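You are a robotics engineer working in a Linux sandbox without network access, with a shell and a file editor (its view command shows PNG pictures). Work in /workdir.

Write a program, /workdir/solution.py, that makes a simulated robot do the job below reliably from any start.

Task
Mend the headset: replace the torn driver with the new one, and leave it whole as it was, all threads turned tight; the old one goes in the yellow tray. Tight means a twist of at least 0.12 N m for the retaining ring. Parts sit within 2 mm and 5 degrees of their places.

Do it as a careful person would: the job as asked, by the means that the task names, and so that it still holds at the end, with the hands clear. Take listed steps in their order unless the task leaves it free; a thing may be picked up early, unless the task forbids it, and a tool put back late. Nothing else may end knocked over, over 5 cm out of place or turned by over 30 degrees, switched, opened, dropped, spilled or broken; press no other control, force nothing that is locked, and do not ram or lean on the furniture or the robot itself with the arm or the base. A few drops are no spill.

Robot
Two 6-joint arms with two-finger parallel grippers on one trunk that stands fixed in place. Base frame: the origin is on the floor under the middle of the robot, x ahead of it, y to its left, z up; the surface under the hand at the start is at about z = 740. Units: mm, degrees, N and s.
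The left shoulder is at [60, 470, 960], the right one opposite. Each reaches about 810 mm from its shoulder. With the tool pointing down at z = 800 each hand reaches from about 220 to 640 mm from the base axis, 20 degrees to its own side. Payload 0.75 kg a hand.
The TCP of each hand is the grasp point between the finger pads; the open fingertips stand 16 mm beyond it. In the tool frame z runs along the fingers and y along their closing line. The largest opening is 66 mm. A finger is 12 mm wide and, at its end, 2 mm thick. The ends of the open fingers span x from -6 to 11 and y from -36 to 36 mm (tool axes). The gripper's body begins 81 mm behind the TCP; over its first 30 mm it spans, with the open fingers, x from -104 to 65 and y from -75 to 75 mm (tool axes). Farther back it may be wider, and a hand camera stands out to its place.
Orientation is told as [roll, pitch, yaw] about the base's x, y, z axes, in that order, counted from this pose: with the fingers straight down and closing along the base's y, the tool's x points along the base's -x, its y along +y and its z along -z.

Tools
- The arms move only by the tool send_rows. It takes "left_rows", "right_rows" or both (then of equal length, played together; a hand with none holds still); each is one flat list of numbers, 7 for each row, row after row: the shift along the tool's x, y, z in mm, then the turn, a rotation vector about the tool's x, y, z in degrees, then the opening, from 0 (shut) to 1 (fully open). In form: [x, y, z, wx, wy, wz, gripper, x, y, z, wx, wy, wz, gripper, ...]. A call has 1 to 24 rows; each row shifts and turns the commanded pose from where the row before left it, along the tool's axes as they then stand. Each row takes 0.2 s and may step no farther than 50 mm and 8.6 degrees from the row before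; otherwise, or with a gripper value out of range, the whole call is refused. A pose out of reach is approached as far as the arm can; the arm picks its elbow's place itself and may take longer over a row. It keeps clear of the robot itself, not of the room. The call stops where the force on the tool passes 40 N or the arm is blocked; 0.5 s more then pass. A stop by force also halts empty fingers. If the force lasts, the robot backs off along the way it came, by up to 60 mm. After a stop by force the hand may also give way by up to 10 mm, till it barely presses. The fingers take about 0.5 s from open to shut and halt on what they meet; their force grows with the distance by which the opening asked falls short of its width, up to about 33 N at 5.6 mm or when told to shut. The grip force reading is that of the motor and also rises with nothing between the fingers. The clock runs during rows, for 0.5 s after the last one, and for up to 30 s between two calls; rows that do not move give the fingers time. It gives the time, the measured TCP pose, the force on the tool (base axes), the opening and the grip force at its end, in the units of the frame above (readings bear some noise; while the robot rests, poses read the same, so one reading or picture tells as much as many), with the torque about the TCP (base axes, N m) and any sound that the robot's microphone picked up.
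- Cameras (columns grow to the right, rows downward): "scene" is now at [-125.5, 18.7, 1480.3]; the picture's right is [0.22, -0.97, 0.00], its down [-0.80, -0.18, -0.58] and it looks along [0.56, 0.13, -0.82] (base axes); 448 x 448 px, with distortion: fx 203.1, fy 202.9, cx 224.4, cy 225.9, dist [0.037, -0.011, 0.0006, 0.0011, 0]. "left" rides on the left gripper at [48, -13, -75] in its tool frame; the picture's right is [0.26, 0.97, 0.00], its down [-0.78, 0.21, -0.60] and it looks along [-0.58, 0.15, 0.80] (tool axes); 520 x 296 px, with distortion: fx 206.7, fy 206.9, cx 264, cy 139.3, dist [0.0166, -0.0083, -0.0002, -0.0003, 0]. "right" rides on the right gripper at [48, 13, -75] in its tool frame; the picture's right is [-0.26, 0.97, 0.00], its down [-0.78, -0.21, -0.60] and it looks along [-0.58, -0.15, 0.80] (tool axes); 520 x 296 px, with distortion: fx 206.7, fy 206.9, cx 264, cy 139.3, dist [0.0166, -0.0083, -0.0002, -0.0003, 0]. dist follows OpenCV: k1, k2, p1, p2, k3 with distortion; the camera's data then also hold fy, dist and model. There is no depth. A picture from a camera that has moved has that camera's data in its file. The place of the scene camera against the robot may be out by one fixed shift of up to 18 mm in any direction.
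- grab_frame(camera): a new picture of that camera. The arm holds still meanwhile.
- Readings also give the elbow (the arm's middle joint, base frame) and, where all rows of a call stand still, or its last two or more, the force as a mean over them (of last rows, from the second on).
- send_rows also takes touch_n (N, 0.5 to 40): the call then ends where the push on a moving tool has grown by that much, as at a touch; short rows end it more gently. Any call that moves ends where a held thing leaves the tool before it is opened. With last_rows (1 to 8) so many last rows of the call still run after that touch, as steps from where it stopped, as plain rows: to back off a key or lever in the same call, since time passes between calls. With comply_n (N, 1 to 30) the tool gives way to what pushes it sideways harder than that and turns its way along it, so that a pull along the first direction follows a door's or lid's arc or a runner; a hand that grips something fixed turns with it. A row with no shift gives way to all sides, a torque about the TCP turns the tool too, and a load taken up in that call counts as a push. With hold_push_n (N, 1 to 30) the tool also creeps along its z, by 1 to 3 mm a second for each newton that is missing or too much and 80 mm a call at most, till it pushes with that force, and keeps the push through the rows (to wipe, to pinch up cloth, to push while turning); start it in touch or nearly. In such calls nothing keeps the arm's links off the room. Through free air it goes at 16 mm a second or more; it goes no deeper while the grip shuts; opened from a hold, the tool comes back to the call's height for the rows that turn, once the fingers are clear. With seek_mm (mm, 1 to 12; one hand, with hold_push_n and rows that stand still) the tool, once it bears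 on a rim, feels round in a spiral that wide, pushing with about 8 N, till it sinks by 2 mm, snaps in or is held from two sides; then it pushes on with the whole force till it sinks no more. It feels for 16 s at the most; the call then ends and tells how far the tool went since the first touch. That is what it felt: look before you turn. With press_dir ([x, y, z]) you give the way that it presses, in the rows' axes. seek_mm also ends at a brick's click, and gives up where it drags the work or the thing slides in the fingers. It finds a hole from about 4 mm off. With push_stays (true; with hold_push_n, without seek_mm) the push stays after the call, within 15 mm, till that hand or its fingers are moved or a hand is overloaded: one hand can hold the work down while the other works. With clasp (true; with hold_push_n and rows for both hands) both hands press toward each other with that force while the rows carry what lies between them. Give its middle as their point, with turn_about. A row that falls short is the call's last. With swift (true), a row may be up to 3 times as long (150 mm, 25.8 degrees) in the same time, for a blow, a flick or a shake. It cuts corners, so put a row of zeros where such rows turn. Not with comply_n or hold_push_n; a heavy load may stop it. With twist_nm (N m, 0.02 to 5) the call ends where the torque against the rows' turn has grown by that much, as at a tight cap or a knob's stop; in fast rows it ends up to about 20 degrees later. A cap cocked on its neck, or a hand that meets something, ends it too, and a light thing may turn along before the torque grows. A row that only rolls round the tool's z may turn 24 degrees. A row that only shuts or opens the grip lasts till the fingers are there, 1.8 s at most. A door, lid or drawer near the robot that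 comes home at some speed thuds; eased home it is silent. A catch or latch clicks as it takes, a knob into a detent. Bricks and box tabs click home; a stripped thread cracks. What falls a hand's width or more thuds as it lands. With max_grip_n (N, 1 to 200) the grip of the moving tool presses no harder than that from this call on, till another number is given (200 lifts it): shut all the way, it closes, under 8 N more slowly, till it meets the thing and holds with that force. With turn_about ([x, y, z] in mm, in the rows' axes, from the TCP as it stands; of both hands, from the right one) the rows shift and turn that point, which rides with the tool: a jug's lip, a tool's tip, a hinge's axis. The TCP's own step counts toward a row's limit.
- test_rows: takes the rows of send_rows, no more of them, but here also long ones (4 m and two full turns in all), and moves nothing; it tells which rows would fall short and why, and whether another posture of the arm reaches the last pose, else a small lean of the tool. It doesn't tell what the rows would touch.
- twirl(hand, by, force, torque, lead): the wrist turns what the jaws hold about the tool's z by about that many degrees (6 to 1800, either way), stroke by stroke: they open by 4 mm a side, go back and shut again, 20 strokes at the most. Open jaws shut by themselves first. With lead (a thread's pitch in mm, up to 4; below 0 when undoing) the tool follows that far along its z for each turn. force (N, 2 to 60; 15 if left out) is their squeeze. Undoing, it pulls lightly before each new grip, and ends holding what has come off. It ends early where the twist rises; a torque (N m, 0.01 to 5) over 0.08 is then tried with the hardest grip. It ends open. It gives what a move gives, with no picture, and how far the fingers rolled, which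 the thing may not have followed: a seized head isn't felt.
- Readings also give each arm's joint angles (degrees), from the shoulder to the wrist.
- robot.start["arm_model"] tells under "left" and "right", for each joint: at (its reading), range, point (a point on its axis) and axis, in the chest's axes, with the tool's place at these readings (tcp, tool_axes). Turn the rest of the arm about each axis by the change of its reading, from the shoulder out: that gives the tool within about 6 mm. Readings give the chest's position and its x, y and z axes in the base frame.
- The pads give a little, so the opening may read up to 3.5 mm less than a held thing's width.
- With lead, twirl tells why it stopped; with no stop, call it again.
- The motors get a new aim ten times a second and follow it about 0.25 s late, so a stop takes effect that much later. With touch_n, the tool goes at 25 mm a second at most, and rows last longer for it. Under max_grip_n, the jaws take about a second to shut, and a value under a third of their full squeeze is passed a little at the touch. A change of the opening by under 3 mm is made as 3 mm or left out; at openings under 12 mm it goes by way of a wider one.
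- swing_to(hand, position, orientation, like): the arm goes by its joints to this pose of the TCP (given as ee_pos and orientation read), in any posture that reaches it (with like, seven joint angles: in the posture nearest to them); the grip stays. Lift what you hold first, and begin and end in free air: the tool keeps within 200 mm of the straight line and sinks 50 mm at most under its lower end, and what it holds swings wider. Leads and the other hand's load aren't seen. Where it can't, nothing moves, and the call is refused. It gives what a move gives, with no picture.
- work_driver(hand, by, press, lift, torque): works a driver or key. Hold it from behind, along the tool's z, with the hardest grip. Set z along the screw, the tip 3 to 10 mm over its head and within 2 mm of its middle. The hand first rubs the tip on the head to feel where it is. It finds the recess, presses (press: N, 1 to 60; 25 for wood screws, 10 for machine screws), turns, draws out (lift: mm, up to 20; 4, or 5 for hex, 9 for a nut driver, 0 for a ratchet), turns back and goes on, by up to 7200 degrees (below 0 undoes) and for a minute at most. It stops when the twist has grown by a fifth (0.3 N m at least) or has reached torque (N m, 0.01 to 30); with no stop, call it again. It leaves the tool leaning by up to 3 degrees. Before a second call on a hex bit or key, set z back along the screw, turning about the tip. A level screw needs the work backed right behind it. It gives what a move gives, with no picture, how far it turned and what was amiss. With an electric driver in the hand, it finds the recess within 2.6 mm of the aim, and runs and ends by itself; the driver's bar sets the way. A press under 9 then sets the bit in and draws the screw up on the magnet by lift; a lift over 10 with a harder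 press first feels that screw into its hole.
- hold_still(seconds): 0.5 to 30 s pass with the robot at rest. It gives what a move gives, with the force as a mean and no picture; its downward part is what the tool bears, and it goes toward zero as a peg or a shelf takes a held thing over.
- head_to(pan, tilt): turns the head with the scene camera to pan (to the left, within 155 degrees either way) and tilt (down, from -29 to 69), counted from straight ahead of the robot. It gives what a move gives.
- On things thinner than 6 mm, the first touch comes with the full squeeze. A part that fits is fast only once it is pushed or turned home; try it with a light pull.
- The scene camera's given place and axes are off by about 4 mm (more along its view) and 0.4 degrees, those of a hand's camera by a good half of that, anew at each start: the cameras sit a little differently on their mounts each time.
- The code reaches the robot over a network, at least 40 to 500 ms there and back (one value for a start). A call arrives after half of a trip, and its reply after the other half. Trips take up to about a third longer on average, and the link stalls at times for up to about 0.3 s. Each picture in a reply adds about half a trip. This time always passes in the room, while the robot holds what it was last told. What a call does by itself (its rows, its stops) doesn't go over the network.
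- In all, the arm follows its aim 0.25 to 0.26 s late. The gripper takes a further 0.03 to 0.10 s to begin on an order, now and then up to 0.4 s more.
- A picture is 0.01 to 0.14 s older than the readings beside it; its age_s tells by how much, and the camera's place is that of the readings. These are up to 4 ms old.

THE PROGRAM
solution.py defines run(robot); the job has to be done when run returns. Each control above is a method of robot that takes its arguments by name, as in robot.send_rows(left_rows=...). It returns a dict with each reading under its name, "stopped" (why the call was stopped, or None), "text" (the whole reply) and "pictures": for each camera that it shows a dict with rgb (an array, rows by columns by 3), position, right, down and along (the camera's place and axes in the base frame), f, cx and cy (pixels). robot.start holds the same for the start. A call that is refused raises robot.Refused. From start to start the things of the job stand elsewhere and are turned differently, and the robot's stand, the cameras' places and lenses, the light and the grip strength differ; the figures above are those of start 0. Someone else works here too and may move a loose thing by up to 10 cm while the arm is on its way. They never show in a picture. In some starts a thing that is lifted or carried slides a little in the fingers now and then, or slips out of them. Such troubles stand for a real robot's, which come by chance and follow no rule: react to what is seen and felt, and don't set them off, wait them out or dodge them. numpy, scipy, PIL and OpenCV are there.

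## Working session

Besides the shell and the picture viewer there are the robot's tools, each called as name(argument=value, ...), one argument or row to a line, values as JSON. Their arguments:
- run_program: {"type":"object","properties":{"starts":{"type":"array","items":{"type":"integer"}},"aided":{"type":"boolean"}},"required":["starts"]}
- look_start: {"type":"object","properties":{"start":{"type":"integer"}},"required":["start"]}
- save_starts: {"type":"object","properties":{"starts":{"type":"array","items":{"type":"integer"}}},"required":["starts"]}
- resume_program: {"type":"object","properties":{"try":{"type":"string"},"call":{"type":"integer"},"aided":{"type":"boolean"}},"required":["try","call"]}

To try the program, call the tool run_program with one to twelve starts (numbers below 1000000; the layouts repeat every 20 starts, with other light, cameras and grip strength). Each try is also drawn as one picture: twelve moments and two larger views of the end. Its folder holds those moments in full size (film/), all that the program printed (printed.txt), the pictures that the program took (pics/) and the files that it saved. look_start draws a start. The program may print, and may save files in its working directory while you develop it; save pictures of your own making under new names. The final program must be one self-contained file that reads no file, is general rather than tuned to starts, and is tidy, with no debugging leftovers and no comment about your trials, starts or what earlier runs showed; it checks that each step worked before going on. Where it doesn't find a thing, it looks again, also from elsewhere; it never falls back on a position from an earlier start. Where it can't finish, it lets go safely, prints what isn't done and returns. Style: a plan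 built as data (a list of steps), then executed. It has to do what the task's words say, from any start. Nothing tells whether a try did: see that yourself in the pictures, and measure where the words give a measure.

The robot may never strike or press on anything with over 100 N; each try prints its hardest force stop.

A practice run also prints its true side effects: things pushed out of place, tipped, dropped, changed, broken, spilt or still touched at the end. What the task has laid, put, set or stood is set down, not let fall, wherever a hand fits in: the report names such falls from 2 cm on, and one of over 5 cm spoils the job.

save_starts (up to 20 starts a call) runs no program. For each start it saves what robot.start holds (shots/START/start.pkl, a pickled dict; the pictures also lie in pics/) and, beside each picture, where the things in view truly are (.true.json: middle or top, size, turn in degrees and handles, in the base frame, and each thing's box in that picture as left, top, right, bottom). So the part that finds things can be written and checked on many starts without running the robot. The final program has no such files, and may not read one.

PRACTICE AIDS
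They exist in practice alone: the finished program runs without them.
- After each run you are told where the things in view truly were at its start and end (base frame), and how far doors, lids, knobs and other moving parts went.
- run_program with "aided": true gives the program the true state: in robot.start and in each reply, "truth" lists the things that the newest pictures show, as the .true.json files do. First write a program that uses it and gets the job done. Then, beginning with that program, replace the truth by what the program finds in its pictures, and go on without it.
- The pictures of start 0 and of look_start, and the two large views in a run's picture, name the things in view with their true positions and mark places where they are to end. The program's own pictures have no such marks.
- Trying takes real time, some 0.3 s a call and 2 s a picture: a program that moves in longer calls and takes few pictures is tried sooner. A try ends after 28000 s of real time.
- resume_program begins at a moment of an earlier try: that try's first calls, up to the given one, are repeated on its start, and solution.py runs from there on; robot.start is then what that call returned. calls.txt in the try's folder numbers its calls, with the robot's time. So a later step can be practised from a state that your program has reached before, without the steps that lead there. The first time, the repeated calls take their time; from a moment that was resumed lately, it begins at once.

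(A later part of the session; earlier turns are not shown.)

View /workdir/v/a.png

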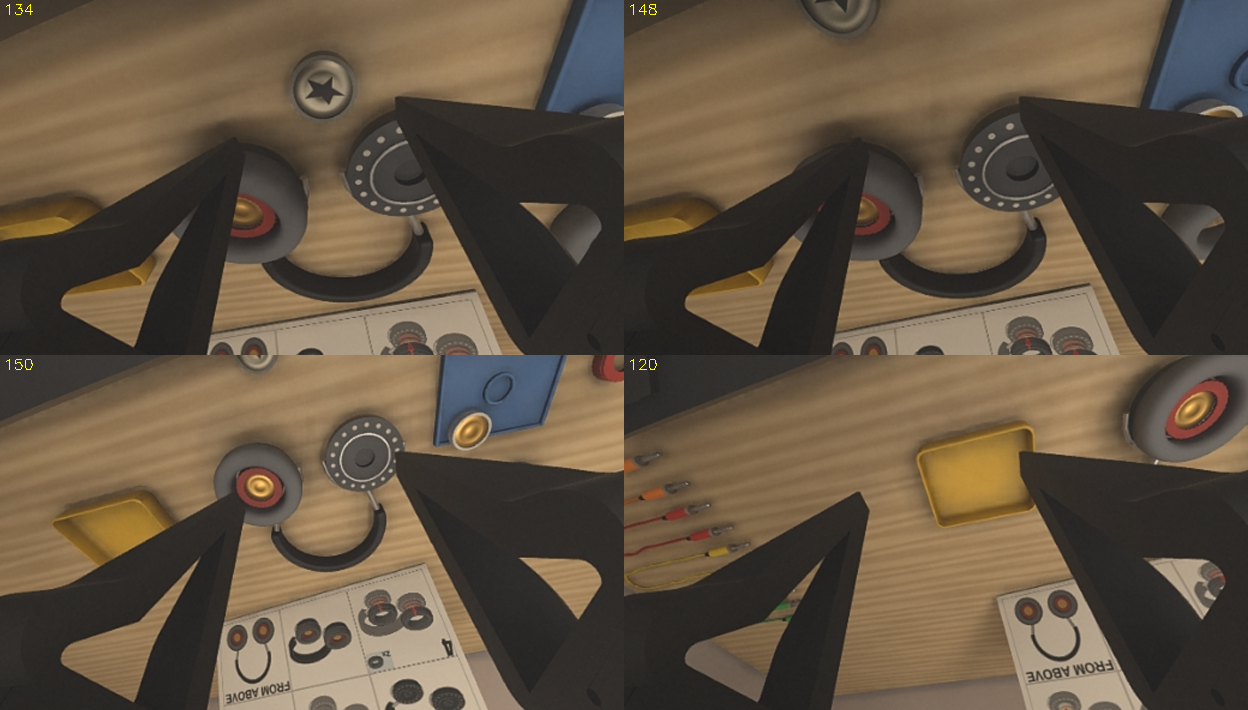

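```bash
cd /workdir && wc -l src/*.py && cat src/a_head.py src/c_hand.py
```

```text
   88 src/a_head.py
  366 src/b_sight.py
  293 src/c_hand.py
  635 src/d_job.py
 1382 total
"""Mend the headset: swap the torn driver for the new one and close the cup up again.

Each arm first calibrates itself on the headset with its own camera. From then on every
thing is measured from close by before it is gripped, measured again in the fingers, and
looked at once more after it has been let go. Units: mm, degrees, N.
"""
import contextlib
import itertools

import cv2
import numpy as np
from scipy import ndimage
from scipy.optimize import least_squares
from scipy.spatial.transform import Rotation

UP = np.array([0.0, 0.0, 1.0])
DOWN_POSE = np.diag([-1.0, 1.0, -1.0])
FULL_GAP = 66.0
TIP = 16.0
TIP_X = 3.0

TABLE = 740.0
CUP_SPACING = 124.0
TRAY_FLOOR = TABLE + 4.0
CUP_FACE = TABLE + 24.9
DRIVER_TOP = TABLE + 35.6
RING_TOP = TABLE + 38.3
PAD_TOP = TABLE + 50.0
CLEAR_HEIGHT = TABLE + 90.0


class Trouble(Exception):
    """A step did not have the effect that it should have."""


# ---------------------------------------------------------------- geometry

def vec(*values):
    return np.array(values, float)


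def unit(v):
    return v / np.linalg.norm(v, axis=-1, keepdims=True)


def flat(v):
    return vec(v[0], v[1], 0)


def at_height(v, z):
    return vec(v[0], v[1], z)


def apart(a, b):
    """Distance between two points as seen from above."""
    return float(np.hypot(a[0] - b[0], a[1] - b[1]))


def turn(rotation_vector):
    return Rotation.from_rotvec(rotation_vector, degrees=True).as_matrix()


def turn_vector(matrix):
    return Rotation.from_matrix(matrix).as_rotvec(degrees=True)


def heading(v):
    return float(np.degrees(np.arctan2(v[1], v[0])))


def bearing(degrees):
    return vec(np.cos(np.radians(degrees)), np.sin(np.radians(degrees)), 0)


def tilt_of(axes):
    return float(np.degrees(np.arccos(min(1.0, abs(axes[2, 2])))))


def nearest_rotation(matrix):
    u, _, vt = np.linalg.svd(matrix)
    return u @ vt


def tool_axes(yaw=0.0, lean=0.0, towards=0.0):
    """Fingers down, turned by yaw, with the wrist leaning over towards a heading."""
    return turn(lean * bearing(towards + 90)) @ turn(yaw * UP) @ DOWN_POSE


# ---------------------------------------------------------------- arms

class Chain:
    """The kinematics of one arm."""

    def __init__(self, start, name):
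        model = start["arm_model"][name]
        self.joints = [k for k, (low, high) in enumerate(model["range"]) if low < high]
        self.zero, self.points, axes, self.limits = (
            np.array(model[key], float)[self.joints] for key in ("at", "point", "axis", "range"))
        self.axes = unit(axes)
        self.tcp = np.array(model["tcp"], float)
        self.tool = nearest_rotation(np.array(model["tool_axes"]).T)
        self.chest = np.array(start["chest position"], float)
        self.shoulder = self.chest + self.points[1]

    def forward(self, q):
        """The TCP, the tool's axes and their change with each joint."""
        rotation, shift, axes, points = np.eye(3), self.chest, [], []
        for axis, point, step in zip(self.axes, self.points, turn(self.axes * (q - self.zero)[:, None])):
            axes.append(rotation @ axis)
            points.append(rotation @ point + shift)
            shift = shift + rotation @ (point - step @ point)
            rotation = rotation @ step
        tcp = rotation @ self.tcp + shift
        jacobian = np.vstack([np.radians(np.cross(axes, tcp - points)).T, np.array(axes).T])
        return tcp, rotation @ self.tool, jacobian

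    def inverse(self, tcp, axes, q):
        """The joint angles nearest to q for this pose, and how far they fall short of it."""
        q = np.array(q, float)
        for _ in range(40):
            p, r, jacobian = self.forward(q)
            error = np.r_[tcp - p, turn_vector(axes @ r.T)]
            if abs(error).max() < 2e-3:
                break
            step = np.linalg.solve(jacobian.T @ jacobian + 1e-4 * np.eye(6), jacobian.T @ error)
            q = np.clip(q + step * min(1.0, 20 / abs(step).max()), *self.limits.T)
        return q, abs(error).max()


class Hand:
    """One arm with its camera. Poses are true ones: the readings, corrected by calibration."""

    STICTION = vec(0.38, 0.85, 0.6, 0.14, 0.2, 0.4)
    STIFFNESS = vec(1.3, 3.6, 3.4, 0.75, 1.45, 0.17)
    CALIBRATION_SPREAD = np.r_[1.5, 1, 1, 3, 3, 3, [2] * 3, [0.25] * 3, [3] * 3]

    def __init__(self, robot, name):
        self.robot, self.name = robot, name
        self.chain = Chain(robot.start, name)
        self.side = np.sign(self.chain.shoulder[1])
        self.calibration = np.zeros(15)
        self.sag = np.zeros(6)
        self.other, self.part, self.aim_known, self.sounds = None, None, True, ""
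        self.read(robot.start)
        self.aim = self.reading
        self.opening = min(1.0, self.gap / FULL_GAP)
        first = View(robot.start["pictures"][name])
        tcp, axes = self.reading
        self.mount = axes.T @ (first.place - tcp), axes.T @ first.axes
        self.gain = first.white_balance()

    # -- state

    def read(self, reply):
        name = self.name
        axes = Rotation.from_euler("xyz", reply[name + "_orientation"], degrees=True).as_matrix()
        self.reading = np.array(reply[name + "_ee_pos"], float), axes @ DOWN_POSE
        angles = np.array(reply[name + "_joint angles"], float)[self.chain.joints]
        self.q = self.chain.inverse(*self.reading, angles)[0]
        self.gap = reply[name + "_finger_gap"]
        self.force = np.array(reply[name + "_wrist_force"], float)
        self.tcp, self.axes = self.pose(self.q, self.calibration)

    def hear(self, reply):
        """Takes a reply's readings for both arms. A stop leaves the commanded pose in doubt."""
        for hand in self, self.other:
            hand.read(reply)
        self.sounds += str(reply.get("heard") or "")
        if reply["stopped"]:
            for hand in (self, self.other) if "force" in reply["stopped"] else (self,):
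                hand.aim, hand.aim_known = hand.reading, False
        return reply

    def pose(self, q, calibration):
        tcp, axes, _ = self.chain.forward(q + calibration[:6])
        return tcp + calibration[12:], axes

    def camera_in_tool(self, calibration):
        return self.mount[0] + calibration[6:9], turn(calibration[9:12]) @ self.mount[1]

    def camera(self, q, calibration):
        tcp, axes = self.pose(q, calibration)
        place, camera_axes = self.camera_in_tool(calibration)
        return tcp + axes @ place, axes @ camera_axes

    def joints_for(self, tcp, axes, near=None):
        offsets = self.calibration[:6]
        near = self.q if near is None else near
        q, short = self.chain.inverse(tcp - self.calibration[12:], axes, near + offsets)
        return q - offsets, short

    def leaned(self, tcp, axes):
        """These axes, leaning towards the shoulder no more than the reach calls for."""
        towards = heading(self.chain.shoulder - tcp)
        for lean in range(0, 41, 2):
            leaning = turn(lean * bearing(towards + 90)) @ axes
            q, short = self.joints_for(tcp, leaning)
            if short < 0.1 and q[2] > 18:
                return leaning
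        raise Trouble(f"the {self.name} arm cannot reach {np.round(tcp)}")

    def held_top(self):
        return self.tcp + self.axes @ self.part.in_tool[0]

    def lag(self):
        return self.chain.inverse(*self.aim, self.q)[0] - self.q

    # -- seeing

    def look(self):
        picture = self.robot.grab_frame(camera=self.name)["pictures"][self.name]
        view = View(picture, self.gain)
        view.q, view.gap = self.q, self.gap
        return self.place_view(view)

    def place_view(self, view):
        """Gives a view its calibrated camera and masks the fingers in it."""
        view.place, view.axes = self.camera(view.q, self.calibration)
        tcp, axes = self.pose(view.q, self.calibration)
        view.hidden = np.zeros_like(view.hidden)
        for side in (-1, 1):
            for corners in finger_corners(view.gap, side, 62), finger_root(view.gap, side):
                view.hide(tcp + corners @ axes.T)
        return view

    def calibrate(self, views, fingers, headset):
        """Fits joint offsets, camera mount and base to sightings of the headset and fingers.

        Returns the headset's place and yaw, which are fitted along with them, and the misfit.
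        """
        def whitener(sighting, slack):
            covariance = np.linalg.inv(sighting.information + 1e-4 * np.eye(6)) + np.diag(slack) ** 2
            return np.linalg.cholesky(np.linalg.inv(covariance)).T

        def miss(sighting, seen_from, camera, centre, axes):
            carry = seen_from[1] @ camera[1].T
            return np.r_[seen_from[0] + carry @ (centre - camera[0]) - sighting.centre,
                         turn_vector(carry @ axes @ sighting.axes.T)]

        view_weights = [whitener(s, [0.3] * 3 + [0.12] * 3) for s, _ in views]
        finger_weights = [whitener(s, [0.2] * 3 + [0.1] * 3) for s, _ in fingers]
        spread = np.r_[self.CALIBRATION_SPREAD, 40, 40, 8]

        def residuals(x):
            pose = at_height(headset + x[15:], RING_TOP), turn((headset[2] + x[17]) * UP)
            out = [w @ miss(s, seen_from, self.camera(s.view.q, x[:15]), *pose)
                   for w, (s, seen_from) in zip(view_weights, views)]
            out += [w @ miss(s, seen_from, self.camera_in_tool(x[:15]), np.zeros(3), np.eye(3))
                    for w, (s, seen_from) in zip(finger_weights, fingers)]
            return np.concatenate(out + [x / spread])

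        fit = least_squares(residuals, np.r_[self.calibration, 0, 0, 0], loss="soft_l1", f_scale=2)
        self.calibration = fit.x[:15]
        self.tcp, self.axes = self.pose(self.q, self.calibration)
        return headset + fit.x[15:], abs(fit.fun[:6 * len(views)]).max()

    def sight_fingers(self, view):
        """The open fingers as seen in the tool's axes, with the camera that saw them."""
        view.place, view.axes = seen_from = self.camera_in_tool(self.calibration)
        view.hidden = np.zeros_like(view.hidden)
        sighting = Sighting(view, open_fingers_shape, np.zeros(3)).sweep(7, 0.5)
        sighting.refine([3] * 3 + [0.3] * 3)
        self.place_view(view)
        return sighting, seen_from

    # -- moving

    def send(self, rows, **options):
        for first in range(0, len(rows), 24):
            part = np.array(rows[first:first + 24], float)
            tcp, axes = self.aim
            for row in part:
                tcp, axes = tcp + axes @ row[:3], axes @ turn(row[3:6])
            reply = self.robot.send_rows(**{self.name + "_rows": part.ravel().tolist()}, **options)
            self.aim, self.opening = (tcp, axes), part[-1, 6]
            stopped = self.hear(reply)["stopped"] or ""
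            if self.part and ("left the tool" in stopped or not self.part.fills(self.gap)):
                self.lose_part()
            if stopped and (not options or "force" in stopped):
                raise Trouble(stopped)
            if stopped:
                break
        return reply

    def lose_part(self):
        part = self.part
        part.top, self.part = at_height(self.held_top(), TABLE + part.height), None
        raise Trouble(f"the {part.name} slipped out of the fingers")

    def renew_aim(self):
        """Makes the commanded pose known again. The hand has to be in free air."""
        if not self.aim_known:
            tcp, axes = self.reading
            angles = Rotation.from_matrix(axes @ DOWN_POSE).as_euler("xyz", degrees=True)
            self.hear(self.robot.swing_to(hand=self.name, position=tcp.tolist(),
                                          orientation=angles.tolist()))
            self.aim, self.aim_known = (tcp, axes), True

    def rows_to(self, q, stride, opening=None):
        """Rows that take the commanded pose straight to that of these joint angles."""
        tcp, axes, _ = self.chain.forward(q)
        shift, rotation = tcp - self.aim[0], turn_vector(self.aim[1].T @ axes)
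        count = int(np.ceil(max(np.linalg.norm(shift) / stride, np.linalg.norm(rotation) / 8, 1)))
        opening = self.opening if opening is None else opening
        return [np.r_[(self.aim[1] @ turn(rotation * k / count)).T @ shift / count,
                      rotation / count, opening] for k in range(count)]

    def move(self, tcp, axes=None, stride=35, opening=None, **options):
        """Goes straight to a pose, leading each joint by its friction."""
        q, short = self.joints_for(tcp, self.axes if axes is None else axes)
        if short > 1:
            raise Trouble(f"the {self.name} arm cannot reach {np.round(tcp)}")
        way = q - self.q
        lead = np.where(abs(way) > 0.05, self.sag + self.STICTION * np.sign(way), self.lag())
        return self.send(self.rows_to(q + lead, stride, opening), **options)

    def travel(self, tcp, axes, height=CLEAR_HEIGHT, opening=None):
        """Goes up to a height, across, and down to a pose."""
        if self.tcp[2] < height - 4:
            self.move(at_height(self.tcp, height), self.leaned(at_height(self.tcp, height), self.axes), 12)
        self.renew_aim()
        if tcp[2] < height - 4:
            self.move(at_height(tcp, height), self.leaned(at_height(tcp, height), axes), opening=opening)
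            self.move(tcp, self.leaned(tcp, axes), 12)
        else:
            self.move(tcp, self.leaned(tcp, axes), opening=opening)

    def settle(self, tcp, axes, within=0.5, height=1.2, tries=8):
        """Creeps up to a pose, waking as few joints as will do. Returns the miss sideways."""
        weight = within / vec(within, within, height, 0.5, 0.5, 1.5)
        for _ in range(tries):
            error = np.r_[tcp - self.tcp, turn_vector(axes @ self.axes.T)]
            if (np.hypot(*error[:2]) < within and abs(error[2]) < height
                    and np.hypot(*error[3:5]) < max(0.6, within) and abs(error[5]) < 2):
                break
            way = self.joints_for(tcp, axes)[0] - self.q
            if np.linalg.norm(error[:3]) < 8:
                way = self.fewest_joints(error * weight, weight)
            before, lag, sign = self.q, self.lag(), np.sign(way)
            pushing = (lag - self.sag) * sign > 0.8 * self.STICTION
            if (pushing & (abs(lag - self.sag) > self.STICTION + 1.2)).any():
                break
            onward = lag + np.where(abs(way) < 0.6, 0.85 * way, way - 0.1 * sign)
            afresh = way + self.sag + 0.85 * self.STICTION * sign
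            lead = np.where(sign == 0, lag, np.where(pushing, onward, afresh))
            self.send(self.rows_to(self.q + lead, 20))
            surplus = np.clip(self.lag() - self.sag - self.STICTION * sign, -0.5, 0.5)
            self.sag += np.where((self.q - before) * sign > 0.07, 0.35 * surplus, 0)
        return apart(tcp, self.tcp)

    def fewest_joints(self, error, weight):
        jacobian = self.chain.forward(self.q + self.calibration[:6])[2] * weight[:, None]
        unrest = vec(0.1, 0.15, 0.2, 0.04, 0.06, 0.01)
        options = []
        for used in map(np.array, itertools.product((True, False), repeat=6)):
            if used.any():
                way = np.zeros(6)
                way[used] = np.linalg.lstsq(jacobian[:, used], error, rcond=None)[0]
                cost = ((jacobian @ way - error) ** 2).sum() + unrest[used].sum() + 0.1 * way @ way
                options.append((cost, way))
        return min(options, key=lambda option: option[0])[1]

    def push(self, tcp, axes, newtons, stride=3):
        """Bends the soft joints so that the fingertips, held at this pose, press downwards."""
        q, force = self.joints_for(tcp, axes)[0], -newtons * UP
        jacobian = self.chain.forward(q)[2]
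        moment = np.cross(axes @ vec(TIP_X, 0, TIP), force)
        torque = (np.degrees(jacobian[:3]).T @ force + jacobian[3:].T @ moment) / 1000
        bend = torque / self.STIFFNESS
        lead = bend + self.sag + self.STICTION * np.clip(bend / self.STICTION, -1, 1) * 0.7
        self.send(self.rows_to(q + lead, stride))

    def roll(self, degrees, rise=0.0, step=10, **options):
        """Turns about the fingers, anticlockwise as seen from above."""
        count = max(1, int(np.ceil(abs(degrees) / step)))
        return self.send([vec(0, 0, -rise / count, 0, 0, -degrees / count, self.opening)] * count, **options)

    def set_gap(self, gap):
        self.send([np.r_[np.zeros(6), np.clip(gap / FULL_GAP, 0, 1)]])
```

```bash
cd /workdir && cat src/d_job.py
```

```text
# ---------------------------------------------------------------- the parts

class Part:
    """A round part: its looks and size, how the fingers take it, and where it is."""

    def __init__(self, name, shapes, pattern, radius, height, seat, depth, width,
                 squash=0.0, aside=0.0, ahead=TIP_X):
        self.name, self.shapes, self.pattern = name, shapes, pattern
        self.radius, self.height, self.seat = radius, height, seat
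        self.depth, self.width, self.squash = depth, width, squash
        self.aside, self.ahead = aside, ahead
        self.in_cup = True
        self.top, self.normal = None, UP
        self.spot = None
        self.in_tool = None

    def fills(self, gap):
        return self.width - self.squash - 4 < gap < self.width + 4

    def hull(self, top):
        return np.array([top + self.radius * bearing(angle) - down * UP
                         for angle in range(0, 360, 15) for down in (0, min(self.height, 13))])

    def sight(self, view, top, axes=np.eye(3), reach=0, spread=3):
        """The part as seen near this pose, or None."""
        fits = []
        for shape in self.shapes:
            start = Sighting(view, shape, top, axes).sweep(reach).centre
            fits += [Sighting(view, shape, start, axes).refine([spread] * 3 + [3, 3, 0.1], windows)
                     for windows in ((4, 3, 2, 2), (8, 5, 3, 2, 2))]
        return max((fit for fit in fits if fit.sure(28) and abs(fit.centre[2] - top[2]) < 12),
                   key=lambda fit: fit.matched * fit.share ** 2, default=None)


def upright(normal):
    """The least turn that brings this direction to point up."""
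    axis = np.cross(normal, UP)
    return turn(np.degrees(axis * np.arctan2(np.linalg.norm(axis), normal[2])
                           / max(np.linalg.norm(axis), 1e-9)))


def way_round(start, goal, obstacle, clearance):
    """Waypoints from start to goal that keep clear of a round obstacle."""
    line = start + np.linspace(0, 1, 40)[:, None] * (goal - start)
    close = [heading(point - obstacle) for point in line if apart(point, obstacle) < clearance - 3]
    if not close:
        return [goal]
    arc = (close[-1] - close[0] + 180) % 360 - 180
    angles = close[0] + np.linspace(0, arc, 2 + int(abs(arc) / 30))
    return [obstacle + clearance * bearing(angle) for angle in angles] + [goal]


# ---------------------------------------------------------------- the job

class Mender:
    """The worker hand takes the torn cup apart while the helper holds the headset down.

    The worker keeps track of its cup and the helper of the good one, each by its own camera.
    """

    HOLD_FORCE = 18.0
    TIGHT = 0.22
    STROKE = 100

    def __init__(self, robot):
        self.robot = robot
        self.worker, self.helper = Hand(robot, "left"), Hand(robot, "right")
        self.worker.other, self.helper.other = self.helper, self.worker
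        self.pad = Part("ear pad", [pad_shape, pad_on_cup_shape],
                        (("grey", 32, 46, 0.7), ("wood", 0, 20, 0.15), ("wood", 56, 64, 0.15)),
                        49, 26, PAD_TOP, depth=9.3, width=18.9, squash=8, aside=39)
        self.ring = Part("retaining ring", [ring_shape],
                         (("red", 19, 25, 1), ("grey", 33, 45, -0.3)),
                         26, 13.5, RING_TOP, depth=8, width=51, ahead=0)
        self.torn = Part("torn driver", [torn_driver_shape, torn_driver_on_cup_shape],
                         (("grey", 0, 19, 1), ("grey", 30, 40, -0.7)),
                         20, 16, DRIVER_TOP, depth=7, width=38.5)
        self.new = Part("new driver", [new_driver_shape],
                        (("gold", 0, 13, 1), ("red", 19, 25, -1), ("gold", 26, 34, -1)),
                        20, 16, DRIVER_TOP, depth=7, width=38.5)
        self.new.in_cup = False
        self.cup, self.good_cup, self.way, self.tray = None, None, None, None
        self.holding = None

    # -- where things are

    @property
    def yaw(self):
        return heading(self.way) % 180 - 90

    def middle(self, hand):
        """The point between the cups, as this hand has last seen it."""
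        half = CUP_SPACING / 2 * self.way
        return self.cup - half if hand is self.worker else self.good_cup + half

    def other_cup(self, hand):
        return self.middle(hand) - CUP_SPACING / 2 * self.way

    def set_headset(self, hand, middle, way):
        self.way = unit(flat(way))
        self.good_cup = flat(middle) - CUP_SPACING / 2 * self.way
        if hand is self.worker:
            self.cup = flat(middle) + CUP_SPACING / 2 * self.way

    def rest(self, hand):
        hand.travel(vec(280, 350 * hand.side, 930), tool_axes(), opening=1)

    def scene_views(self):
        """Views from the head, with the free hands out of the way."""
        for hand in self.worker, self.helper:
            if not hand.part and not (self.holding and hand is self.helper):
                self.rest(hand)
        for pan, tilt in (0, 50), (25, 55), (-25, 55):
            self.worker.hear(self.robot.head_to(pan=pan, tilt=tilt))
            yield scene_view(self.robot.grab_frame(camera="scene"))

    def overview(self, hand, x, y):
        if self.holding:
            y = hand.side * max(hand.side * y, hand.side * self.cup[1] + 20)
        hand.travel(vec(np.clip(x, 240, 430), y, 955), tool_axes(), opening=1)
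        return hand.look()

    def overviews(self, hand, place):
        """Wide views of the table around a place: first the hand's own, then the head's."""
        for back, aside in (110, 0), (190, 0), (110, 130), (30, 0):
            yield self.overview(hand, place[0] - back, place[1] + aside * hand.side)
        yield from self.scene_views()

    def survey(self):
        """Finds the headset and both trays from the head, and gives each hand its role."""
        for view in itertools.chain([scene_view(self.robot.start)], self.scene_views()):
            low = Map(view, TABLE + 15)
            cups, spares, tray = Map(view, RING_TOP).cups(), low.tray("blue"), low.tray("gold")
            if cups and spares and tray:
                break
        else:
            raise Trouble("the headset and the two trays are not all in sight")
        if (cups[1] - cups[0])[1] * self.worker.side < 0:
            self.worker, self.helper = self.helper, self.worker
        self.set_headset(self.worker, (cups[0] + cups[1]) / 2, cups[1] - cups[0])
        self.new.top, self.tray = at_height(spares[0], TABLE + 22), tray[0]
        self.rest(self.helper)

    def find_headset(self, hand):
        self.let_go()
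        for view in self.overviews(hand, self.middle(hand)):
            cups = Map(view, RING_TOP).cups(self.way)
            if cups:
                return self.set_headset(hand, (cups[0] + cups[1]) / 2, cups[1] - cups[0])
        raise Trouble("the headset is not in sight")

    def calibrate(self, hand):
        """Looks at the headset from four sides and fits the arm's errors to what it sees."""
        near = 1 if hand is self.worker else -1
        headset, views, fingers = vec(*self.middle(hand)[:2], self.yaw), [], []
        hand.calibration = np.zeros(15)
        for back, across, z, yaw in (45, 35, 900, 0), (0, 62, 838, 0), (0, 62, 838, -65), (0, 62, 838, 70):
            over = at_height(headset, z) + near * across * self.way - vec(back, 0, 0)
            hand.travel(over, tool_axes(yaw * hand.side), opening=1)
            view = hand.look()
            finger_sighting = hand.sight_fingers(view)
            if finger_sighting[0].sure(30):
                fingers.append(finger_sighting)
            sighting = Sighting(view, headset_shape, at_height(headset, RING_TOP), turn(headset[2] * UP))
            sighting.sweep(12 if views else 56, 2).refine([10] * 3 + [4] * 3, (10, 6, 4, 3, 2, 2))
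            misfit = np.inf
            if sighting.sure(70):
                views.append((sighting, (view.place, view.axes)))
                headset, misfit = hand.calibrate(views, fingers, headset)
            if misfit > 5:
                self.find_headset(hand)
                raise Trouble("the headset is not where it was")
            self.set_headset(hand, headset, turn((headset[2] - self.yaw) * UP) @ self.way)
        if hand is self.worker:
            self.rest(hand)

    def sight_cup(self, view, reach=12):
        """Measures the worker's cup in a view. Returns the middle of its face, or None."""
        if self.pad.in_cup:
            sighting = Sighting(view, closed_cup_shape, at_height(self.cup, RING_TOP))
            sighting.sweep(reach, 1).refine([4, 4, 2, 0.5, 0.5, 0.1], (6, 4, 3, 2, 2))
        else:
            sighting = Sighting(view, cup_face_shape, at_height(self.cup, CUP_FACE), turn(self.yaw * UP))
            sighting.sweep(reach, 1).refine([3, 3, 1.5, 0.4, 0.4, 4], (4, 3, 2, 2))
        if not sighting.sure(35, 0.55):
            return None
        if not self.pad.in_cup:
            self.way = turn((heading(sighting.axes[:, 0]) - self.yaw) * UP) @ self.way
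        self.cup = flat(sighting.centre)
        return sighting.centre - (RING_TOP - CUP_FACE) * UP * self.pad.in_cup

    def look_at_cup(self, yaw):
        """The worker's empty hand measures its cup from above. Returns the view and the face."""
        self.worker.travel(at_height(self.cup, CLEAR_HEIGHT), tool_axes(yaw), opening=1)
        view = self.worker.look()
        face = self.sight_cup(view, 12 if self.holding else 24)
        if face is None:
            self.find_headset(self.worker)
            raise Trouble("the cup is not where it was")
        return view, face

    def seated(self, part, yaw):
        """How far a part in the cup is seen to be from its seat, sideways and in height."""
        view, face = self.look_at_cup(yaw)
        seat = face + (part.seat - CUP_FACE) * UP
        sighting = part.sight(view, seat, reach=6)
        if sighting is None:
            return np.inf, np.inf
        part.top, part.normal = sighting.centre, sighting.axes[:, 2]
        return apart(part.top, seat), part.top[2] - seat[2]

    def find(self, hand, part, yaw):
        """Measures a loose part from close above, searching for it if it is not there."""
        def measure(top, reach):
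            hand.travel(at_height(top, CLEAR_HEIGHT), tool_axes(yaw), opening=1)
            view = hand.look()
            for z in top[2], TABLE + part.height, CUP_FACE + part.height:
                sighting = part.sight(view, at_height(top, z), reach=reach, spread=5)
                if sighting and apart(sighting.centre, self.other_cup(hand)) > 30:
                    return sighting

        def guesses():
            last = part.top
            yield last
            for view in self.overviews(hand, last):
                guess = Map(view, TABLE + part.height).best(part.pattern, last, self.other_cup(hand))
                if guess is not None:
                    yield guess

        for guess in guesses():
            sighting = measure(guess, 54)
            if sighting and apart(sighting.centre, guess) > 8:
                sighting = measure(sighting.centre, 8)
            if sighting:
                part.top, part.normal = sighting.centre, sighting.axes[:, 2]
                return sighting.view
        raise Trouble(f"the {part.name} is not in sight")

    def free_spot(self, part, for_helper=False):
        """A bare piece of table near the cup, with room for the part and the fingers."""
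        worker = self.worker
        for x, aside in ((250, -40), (340, 20)) if for_helper else ((270, 170), (270, 300)):
            table = Map(self.overview(worker, x, self.cup[1] + aside * worker.side), TABLE)
            room = table.room()
            for cup in self.cup, self.other_cup(worker):
                room = np.minimum(room, table.distance(cup) - 52)
            points = table.points[::2, ::2].reshape(-1, 3)
            reach = [np.linalg.norm((points - hand.chain.shoulder)[:, :2], axis=1)
                     for hand in (worker, self.helper)[:1 + for_helper]]
            spare = table.at(room, points) - part.radius - (8 if for_helper else 20)
            if for_helper:
                for side in -1, 1:
                    spare = np.minimum(spare, table.at(room, points + side * vec(0, 32, 0)) - 20)
                cost = np.maximum(np.max(reach, 0), 540) - 4 * np.minimum(spare, 10)
            else:
                spare[(points - self.cup) @ self.way < 20] = -1
                cost = table.at(table.distance(self.cup), points) - 8 * np.minimum(spare, 20)
            usable = (spare > 0) & (reach[0] > 240) & (np.max(reach, 0) < 630) & (points[:, 0] < 475)
            if usable.any():
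                return points[usable][cost[usable].argmin()]
        raise Trouble(f"there is no room to put down the {part.name}")

    # -- holding the headset

    def hold(self):
        """The helper presses the good cup's pad down with its shut fingertips."""
        helper = self.helper
        if self.holding and helper.aim_known:
            return
        self.let_go()

        def leaning(swing):
            return tool_axes(self.yaw + swing, 43, heading(-self.way) + swing)

        def on_pad(ring_top, axes):
            return ring_top + 39 * self.way + (PAD_TOP - RING_TOP) * UP - axes @ vec(TIP_X, 0, TIP)

        def awkwardness(swing):
            tcp = on_pad(at_height(self.good_cup, RING_TOP), leaning(swing))
            q, short = helper.joints_for(tcp, leaning(swing))
            return 100 * short + max(0, 40 - q[4]) + max(0, 42 - q[2]) + 0.3 * abs(swing + 15 * helper.side)

        axes = leaning(min(range(-30, 31, 5), key=awkwardness))
        helper.travel(at_height(self.good_cup - 8 * self.way, CLEAR_HEIGHT + 12), axes, opening=1)
        sighting = Sighting(helper.look(), closed_cup_shape, at_height(self.good_cup, RING_TOP))
        if not sighting.sweep(30).refine([5, 5, 3, 1, 1, 0.1], (6, 4, 3, 2, 2)).sure():
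            self.find_headset(helper)
            raise Trouble("the good cup is not where it was")
        self.good_cup = flat(sighting.centre)
        tcp = on_pad(sighting.centre, axes)
        helper.move(tcp + 22 * UP, axes, opening=0)
        helper.move(tcp + 9 * UP, axes, 8)
        helper.settle(tcp + 4 * UP, axes, 1, 2)
        self.holding = tcp + UP, axes
        for newtons in 3, self.HOLD_FORCE:
            helper.push(*self.holding, newtons)
        if abs(helper.tcp[2] - tcp[2]) > 5 or apart(helper.tcp, tcp) > 7:
            self.let_go()
            raise Trouble("the helper missed the pad")

    def let_go(self):
        if self.holding:
            tcp, axes = self.holding
            self.holding = None
            self.helper.move(tcp + 12 * UP, axes, 4)
            self.helper.move(tcp + 40 * UP - 30 * self.way, axes)
            self.rest(self.helper)

    # -- taking and putting

    def grip_pose(self, part, top, axes):
        return top - part.depth * UP + part.aside * self.way - axes @ vec(part.ahead, 0, TIP)

    def grip(self, hand, part, yaw):
        """Closes the fingers on a part whose top has just been measured."""
        lie = upright(part.normal).T if part.normal[2] < np.cos(np.radians(8)) else np.eye(3)
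        axes = lie @ tool_axes(yaw)
        axes = hand.leaned(self.grip_pose(part, part.top, axes) + 18 * UP, axes)
        tcp = self.grip_pose(part, part.top, axes)
        hand.move(tcp + 22 * UP, axes, opening=min(1, (part.width + 15) / FULL_GAP))
        hand.settle(tcp + 14 * UP, axes, 1.2, 2.5, 5)
        hand.move(tcp + 2 * UP, axes, 5)
        if hand.settle(tcp, axes, 0.8, 1, 6) > 3 or abs(hand.tcp[2] - tcp[2]) > 3:
            raise Trouble(f"the fingers do not get round the {part.name}")
        hand.set_gap(0)
        if not part.fills(hand.gap):
            raise Trouble(f"the fingers missed the {part.name}")
        centre = hand.axes.T @ (part.top - hand.tcp)
        centre[1] = part.aside * np.sign(centre[1])
        hand.part, part.in_tool = part, (centre, hand.axes.T @ lie)

    def take(self, part, yaw):
        """The worker grips a part, in the cup or wherever it lies."""
        if part.in_cup:
            part.top, part.normal = self.look_at_cup(yaw)[1] + (part.seat - CUP_FACE) * UP, UP
        else:
            self.find(self.worker, part, yaw)
        self.grip(self.worker, part, yaw)

    def sight_held(self, hand, view):
        """Measures how the part sits in the fingers. Returns whether it was made out."""
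        part = hand.part
        for reach in 0, 9:
            sighting = part.sight(view, hand.held_top(), hand.axes @ part.in_tool[1], reach)
            if sighting:
                part.in_tool = hand.axes.T @ (sighting.centre - hand.tcp), hand.axes.T @ sighting.axes
                return True
        return False

    def pose_for(self, hand, top, yaw):
        """The tool's pose that has the held part level with its top at this point."""
        centre, axes = hand.part.in_tool
        level = upright(tool_axes(yaw) @ axes[:, 2]) @ tool_axes(yaw)
        level = hand.leaned(top - level @ centre, level)
        return top - level @ centre, level

    def carry(self, hand, place, yaw):
        """Lifts the held part just clear of the cup and the trays and takes it to a place."""
        part = hand.part
        part.in_cup = False
        z = part.seat + 19
        rise = z - hand.held_top()[2]
        if rise > 2:
            hand.move(hand.tcp + min(rise, 12) * UP, stride=3)
            hand.move(hand.tcp + max(rise - 12, 0) * UP, stride=6)
        for point in way_round(hand.held_top(), place, self.other_cup(hand), part.radius + 65):
            hand.move(*self.pose_for(hand, at_height(point, z), yaw), stride=20)

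    def release(self, hand):
        part = hand.part
        part.top, part.normal, hand.part = hand.held_top(), UP, None
        hand.set_gap(part.width + 14)
        hand.move(hand.tcp + 20 * UP, stride=6)

    def set_down(self, hand, spot, yaw):
        """Lowers the held part until it stands on the spot, and lets it go."""
        part = hand.part
        top = spot + part.height * UP
        hand.move(*self.pose_for(hand, top + 10 * UP, yaw), stride=8)
        self.sight_held(hand, hand.look())
        tcp, axes = self.pose_for(hand, top, yaw)
        hand.settle(tcp + 5 * UP, axes, 2, 2.5, 3)
        hand.push(tcp, axes, 4, 2)
        if hand.tcp[2] > tcp[2] + 6:
            raise Trouble(f"something is in the way of the {part.name}")
        self.release(hand)

    def park(self, hand):
        """Puts the held part on its spot on the table."""
        yaw = heading(-hand.axes[:, 0])
        self.carry(hand, hand.part.spot, yaw)
        self.set_down(hand, hand.part.spot, yaw)

    def fetch(self, part, yaw, cup_yaw):
        """Brings a loose part to the cup."""
        self.look_at_cup(cup_yaw)
        self.take(part, yaw)
        self.carry(self.worker, self.cup, cup_yaw)

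    def line_up(self, yaw, gaps, within):
        """Brings the held part over the cup's middle by sight, nearer at each look."""
        worker, part = self.worker, self.worker.part
        face = at_height(self.cup, CUP_FACE)
        for gap in gaps + gaps[-1:] * 2:
            tcp, axes = self.pose_for(worker, face + (part.seat - CUP_FACE + gap) * UP, yaw)
            worker.settle(tcp, axes, within if gap == gaps[-1] else 1.2, 1.1)
            view = worker.look()
            if not self.sight_held(worker, view) and part is not self.pad:
                raise Trouble(f"the {part.name} cannot be made out in the fingers")
            if part is not self.pad:
                view.hide(part.hull(worker.held_top()), 2)
                face = self.sight_cup(view, 4)
                if face is None:
                    raise Trouble("the cup is not where it was")
            if gap == gaps[-1] and apart(worker.held_top(), face) < 1.5 * within:
                break
        return face

    def lower_into_cup(self, yaw, gaps, rest, within):
        """Lines the held part up and lowers it until it rests that far over its seat."""
        worker, part = self.worker, self.worker.part
        for _ in range(4):
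            face = self.line_up(yaw, gaps, within)
            tcp, axes = self.pose_for(worker, face + (part.seat - CUP_FACE + rest) * UP, yaw)
            worker.settle(tcp + (gaps[-1] - rest - 3.5) * UP, axes, within, 0.9, 1)
            for newtons in 3, 6:
                worker.push(tcp, axes, newtons, 1.5)
                if worker.tcp[2] < tcp[2] + (1.5 if newtons == 3 else 2.8):
                    part.in_cup = True
                    return
            gaps = gaps[-1:]
        raise Trouble(f"the {part.name} does not go in")

    # -- the retaining ring

    def grip_ring_anew(self, yaw, lift):
        worker = self.worker
        worker.part = None
        worker.set_gap(FULL_GAP)
        worker.roll(yaw - heading(-worker.axes[:, 0]), step=20)
        axes = tool_axes(yaw)
        worker.settle(self.grip_pose(self.ring, at_height(self.cup, RING_TOP + lift), axes), axes, 0.9, 1.2, 4)
        worker.set_gap(0)
        if not self.ring.fills(worker.gap):
            raise Trouble("the fingers missed the retaining ring")
        worker.part = self.ring

    def loosen_ring(self):
        """Unscrews the ring until it lifts off, and keeps hold of it."""
        ring, worker = self.ring, self.worker
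        yaw = min(0, self.STROKE * worker.side)
        self.take(ring, yaw)
        for stroke in range(16 if ring.in_cup else 0):
            if stroke:
                self.grip_ring_anew(yaw, min(stroke, 2))
            worker.roll(self.STROKE, 0.8)
            if stroke % 2 and stroke > 2:
                heights = vec(worker.tcp[2], self.helper.tcp[2])
                ring.in_tool = vec(0, 0, TIP - ring.depth), worker.axes.T
                worker.move(worker.tcp + 7 * UP, stride=2)
                rise = vec(worker.tcp[2], self.helper.tcp[2]) - heights
                if rise[0] > 4.5 and rise[1] < 1:
                    ring.in_cup = False
                    break
        if ring.in_cup:
            raise Trouble("the retaining ring does not come off")

    def tighten_ring(self, yaw):
        """Turns the held ring until two strokes in a row end at the twist asked."""
        worker = self.worker
        for stroke in range(12):
            if stroke:
                self.grip_ring_anew(yaw, 0.5)
            if (worker.roll(-self.STROKE, -0.8, 4.5, twist_nm=self.TIGHT)["stopped"]
                    and worker.roll(-16, 0, 1.5, twist_nm=self.TIGHT)["stopped"]):
                return self.release(worker)
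        raise Trouble("the retaining ring does not get tight")

    # -- the steps

    def pull_off_pad(self):
        pad, worker = self.pad, self.worker
        pad.spot = self.free_spot(pad)
        self.hold()
        self.take(pad, self.yaw)
        helper_height = self.helper.tcp[2]
        worker.move(worker.tcp + 11 * UP, stride=2)
        if self.helper.tcp[2] > helper_height + 2:
            raise Trouble("the ear pad does not come off")
        self.park(worker)

    def unscrew_ring(self):
        self.ring.spot = self.free_spot(self.ring)
        self.hold()
        self.loosen_ring()
        self.park(self.worker)

    def take_out_torn_driver(self):
        self.let_go()
        self.torn.spot = self.free_spot(self.torn, for_helper=True)
        self.take(self.torn, 0)
        self.park(self.worker)
        self.rest(self.worker)

    def bin_torn_driver(self):
        helper, torn = self.helper, self.torn
        for view in self.overviews(helper, self.tray):
            tray = Map(view, TABLE + 22).tray("gold")
            if tray:
                break
        else:
            raise Trouble("the yellow tray is not in sight")
        self.tray = tray[0]
        yaw = helper.side * ((helper.side * (tray[1] - 90) + 70) % 180 - 70)
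        self.find(helper, torn, 0)
        self.grip(helper, torn, 0)
        torn.spot = torn.top - torn.height * UP
        self.carry(helper, self.tray, yaw)
        view = helper.look()
        view.hide(torn.hull(helper.held_top()))
        if Map(view, TRAY_FLOOR).share_around("gold", self.tray, 42) < 0.85:
            raise Trouble("the yellow tray is not where it was")
        self.set_down(helper, self.tray, yaw)
        view = self.find(helper, torn, yaw)
        if Map(view, TABLE + 10).share_around("gold", torn.top, 30) < 0.7:
            raise Trouble("the torn driver is not in the yellow tray")

    def seat_new_driver(self):
        new = self.new
        if not self.holding:
            self.rest(self.helper)
        new.spot = self.free_spot(new)
        self.hold()
        self.fetch(new, 80 * self.worker.side, 0)
        self.lower_into_cup(0, (11, 7.5), 0, 0.5)
        self.release(self.worker)
        aside, up = self.seated(new, 0)
        if aside > 1.8 or up > 2.5:
            new.in_cup = False
            raise Trouble("the new driver does not sit in its place")

    def screw_on_ring(self):
        ring = self.ring
        yaw = max(0, self.STROKE * self.worker.side)
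        self.hold()
        if ring.in_cup:
            self.loosen_ring()
            self.carry(self.worker, self.cup, yaw)
        else:
            self.fetch(ring, yaw, yaw)
        self.lower_into_cup(yaw, (15, 11.5), 2.5, 0.6)
        self.tighten_ring(yaw)
        aside, up = self.seated(ring, 0)
        if aside > 1.8 or up > 1.8:
            raise Trouble("the retaining ring does not sit in its place")

    def press_on_pad(self):
        pad, worker = self.pad, self.worker
        self.hold()
        worker.sounds = ""
        self.fetch(pad, self.yaw, self.yaw)
        self.lower_into_cup(self.yaw, (17,), 3, 0.7)
        self.release(worker)
        axes = tool_axes(self.yaw)
        tcp = at_height(self.cup, PAD_TOP) - axes @ vec(TIP_X, 0, TIP)
        worker.move(tcp + 14 * UP, axes, opening=1)
        worker.settle(tcp + 7 * UP, axes, 1, 2)
        for newtons in 5, 10, 15, 20, 26:
            worker.push(tcp, axes, newtons)
        worker.move(tcp + 15 * UP, axes, 4)
        aside, up = self.seated(pad, self.yaw)
        if aside > 2.5 or up > 3:
            raise Trouble("the ear pad does not sit in its place")

    def clear_hands(self):
        self.let_go()
        for hand in self.worker, self.helper:
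            self.rest(hand)

    def recover(self):
        """Frees the hands after trouble. What they carry is set down first."""
        for hand in self.worker, self.helper:
            if hand is self.helper and self.holding:
                continue
            with contextlib.suppress(Trouble, self.robot.Refused):
                if hand.part and not hand.part.in_cup:
                    self.park(hand)
            with contextlib.suppress(Trouble, self.robot.Refused):
                if hand.part and not hand.part.in_cup:
                    drop = hand.held_top()[2] - TABLE - hand.part.height
                    hand.move(hand.tcp - drop * UP, stride=3, touch_n=8)
            with contextlib.suppress(Trouble, self.robot.Refused):
                if hand.part:
                    self.release(hand)
                elif hand.tcp[2] < CLEAR_HEIGHT - 15:
                    hand.set_gap(max(hand.gap + 14, 30))
                    hand.move(hand.tcp + 20 * UP, stride=6)


def attempt(job, name, step, tries=5):
    for _ in range(tries):
        try:
            step()
            print("done:", name)
            return True
        except (Trouble, job.robot.Refused) as trouble:
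            print(f"trouble ({name}): {trouble}")
            job.recover()
    return False


def run(robot):
    job = Mender(robot)
    # Each step: what it is, what does it, and whether the later steps depend on it.
    plan = [
        ("find the headset and the trays", job.survey, True),
        ("calibrate the working arm", lambda: job.calibrate(job.worker), True),
        ("calibrate the helping arm", lambda: job.calibrate(job.helper), True),
        ("pull off the ear pad", job.pull_off_pad, True),
        ("unscrew the retaining ring", job.unscrew_ring, True),
        ("take out the torn driver", job.take_out_torn_driver, True),
        ("put the torn driver in the yellow tray", job.bin_torn_driver, False),
        ("seat the new driver", job.seat_new_driver, True),
        ("screw the retaining ring tight", job.screw_on_ring, True),
        ("press the ear pad on", job.press_on_pad, True),
    ]
    undone = []
    for number, (name, step, needed) in enumerate(plan):
        if not attempt(job, name, step):
            undone += [entry[0] for entry in plan[number:]] if needed else [name]
            if needed:
                break
    if not attempt(job, "take the hands away", job.clear_hands):
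        undone.append("take the hands away")
    print("not done: " + "; ".join(undone) if undone else "the headset is mended")
```

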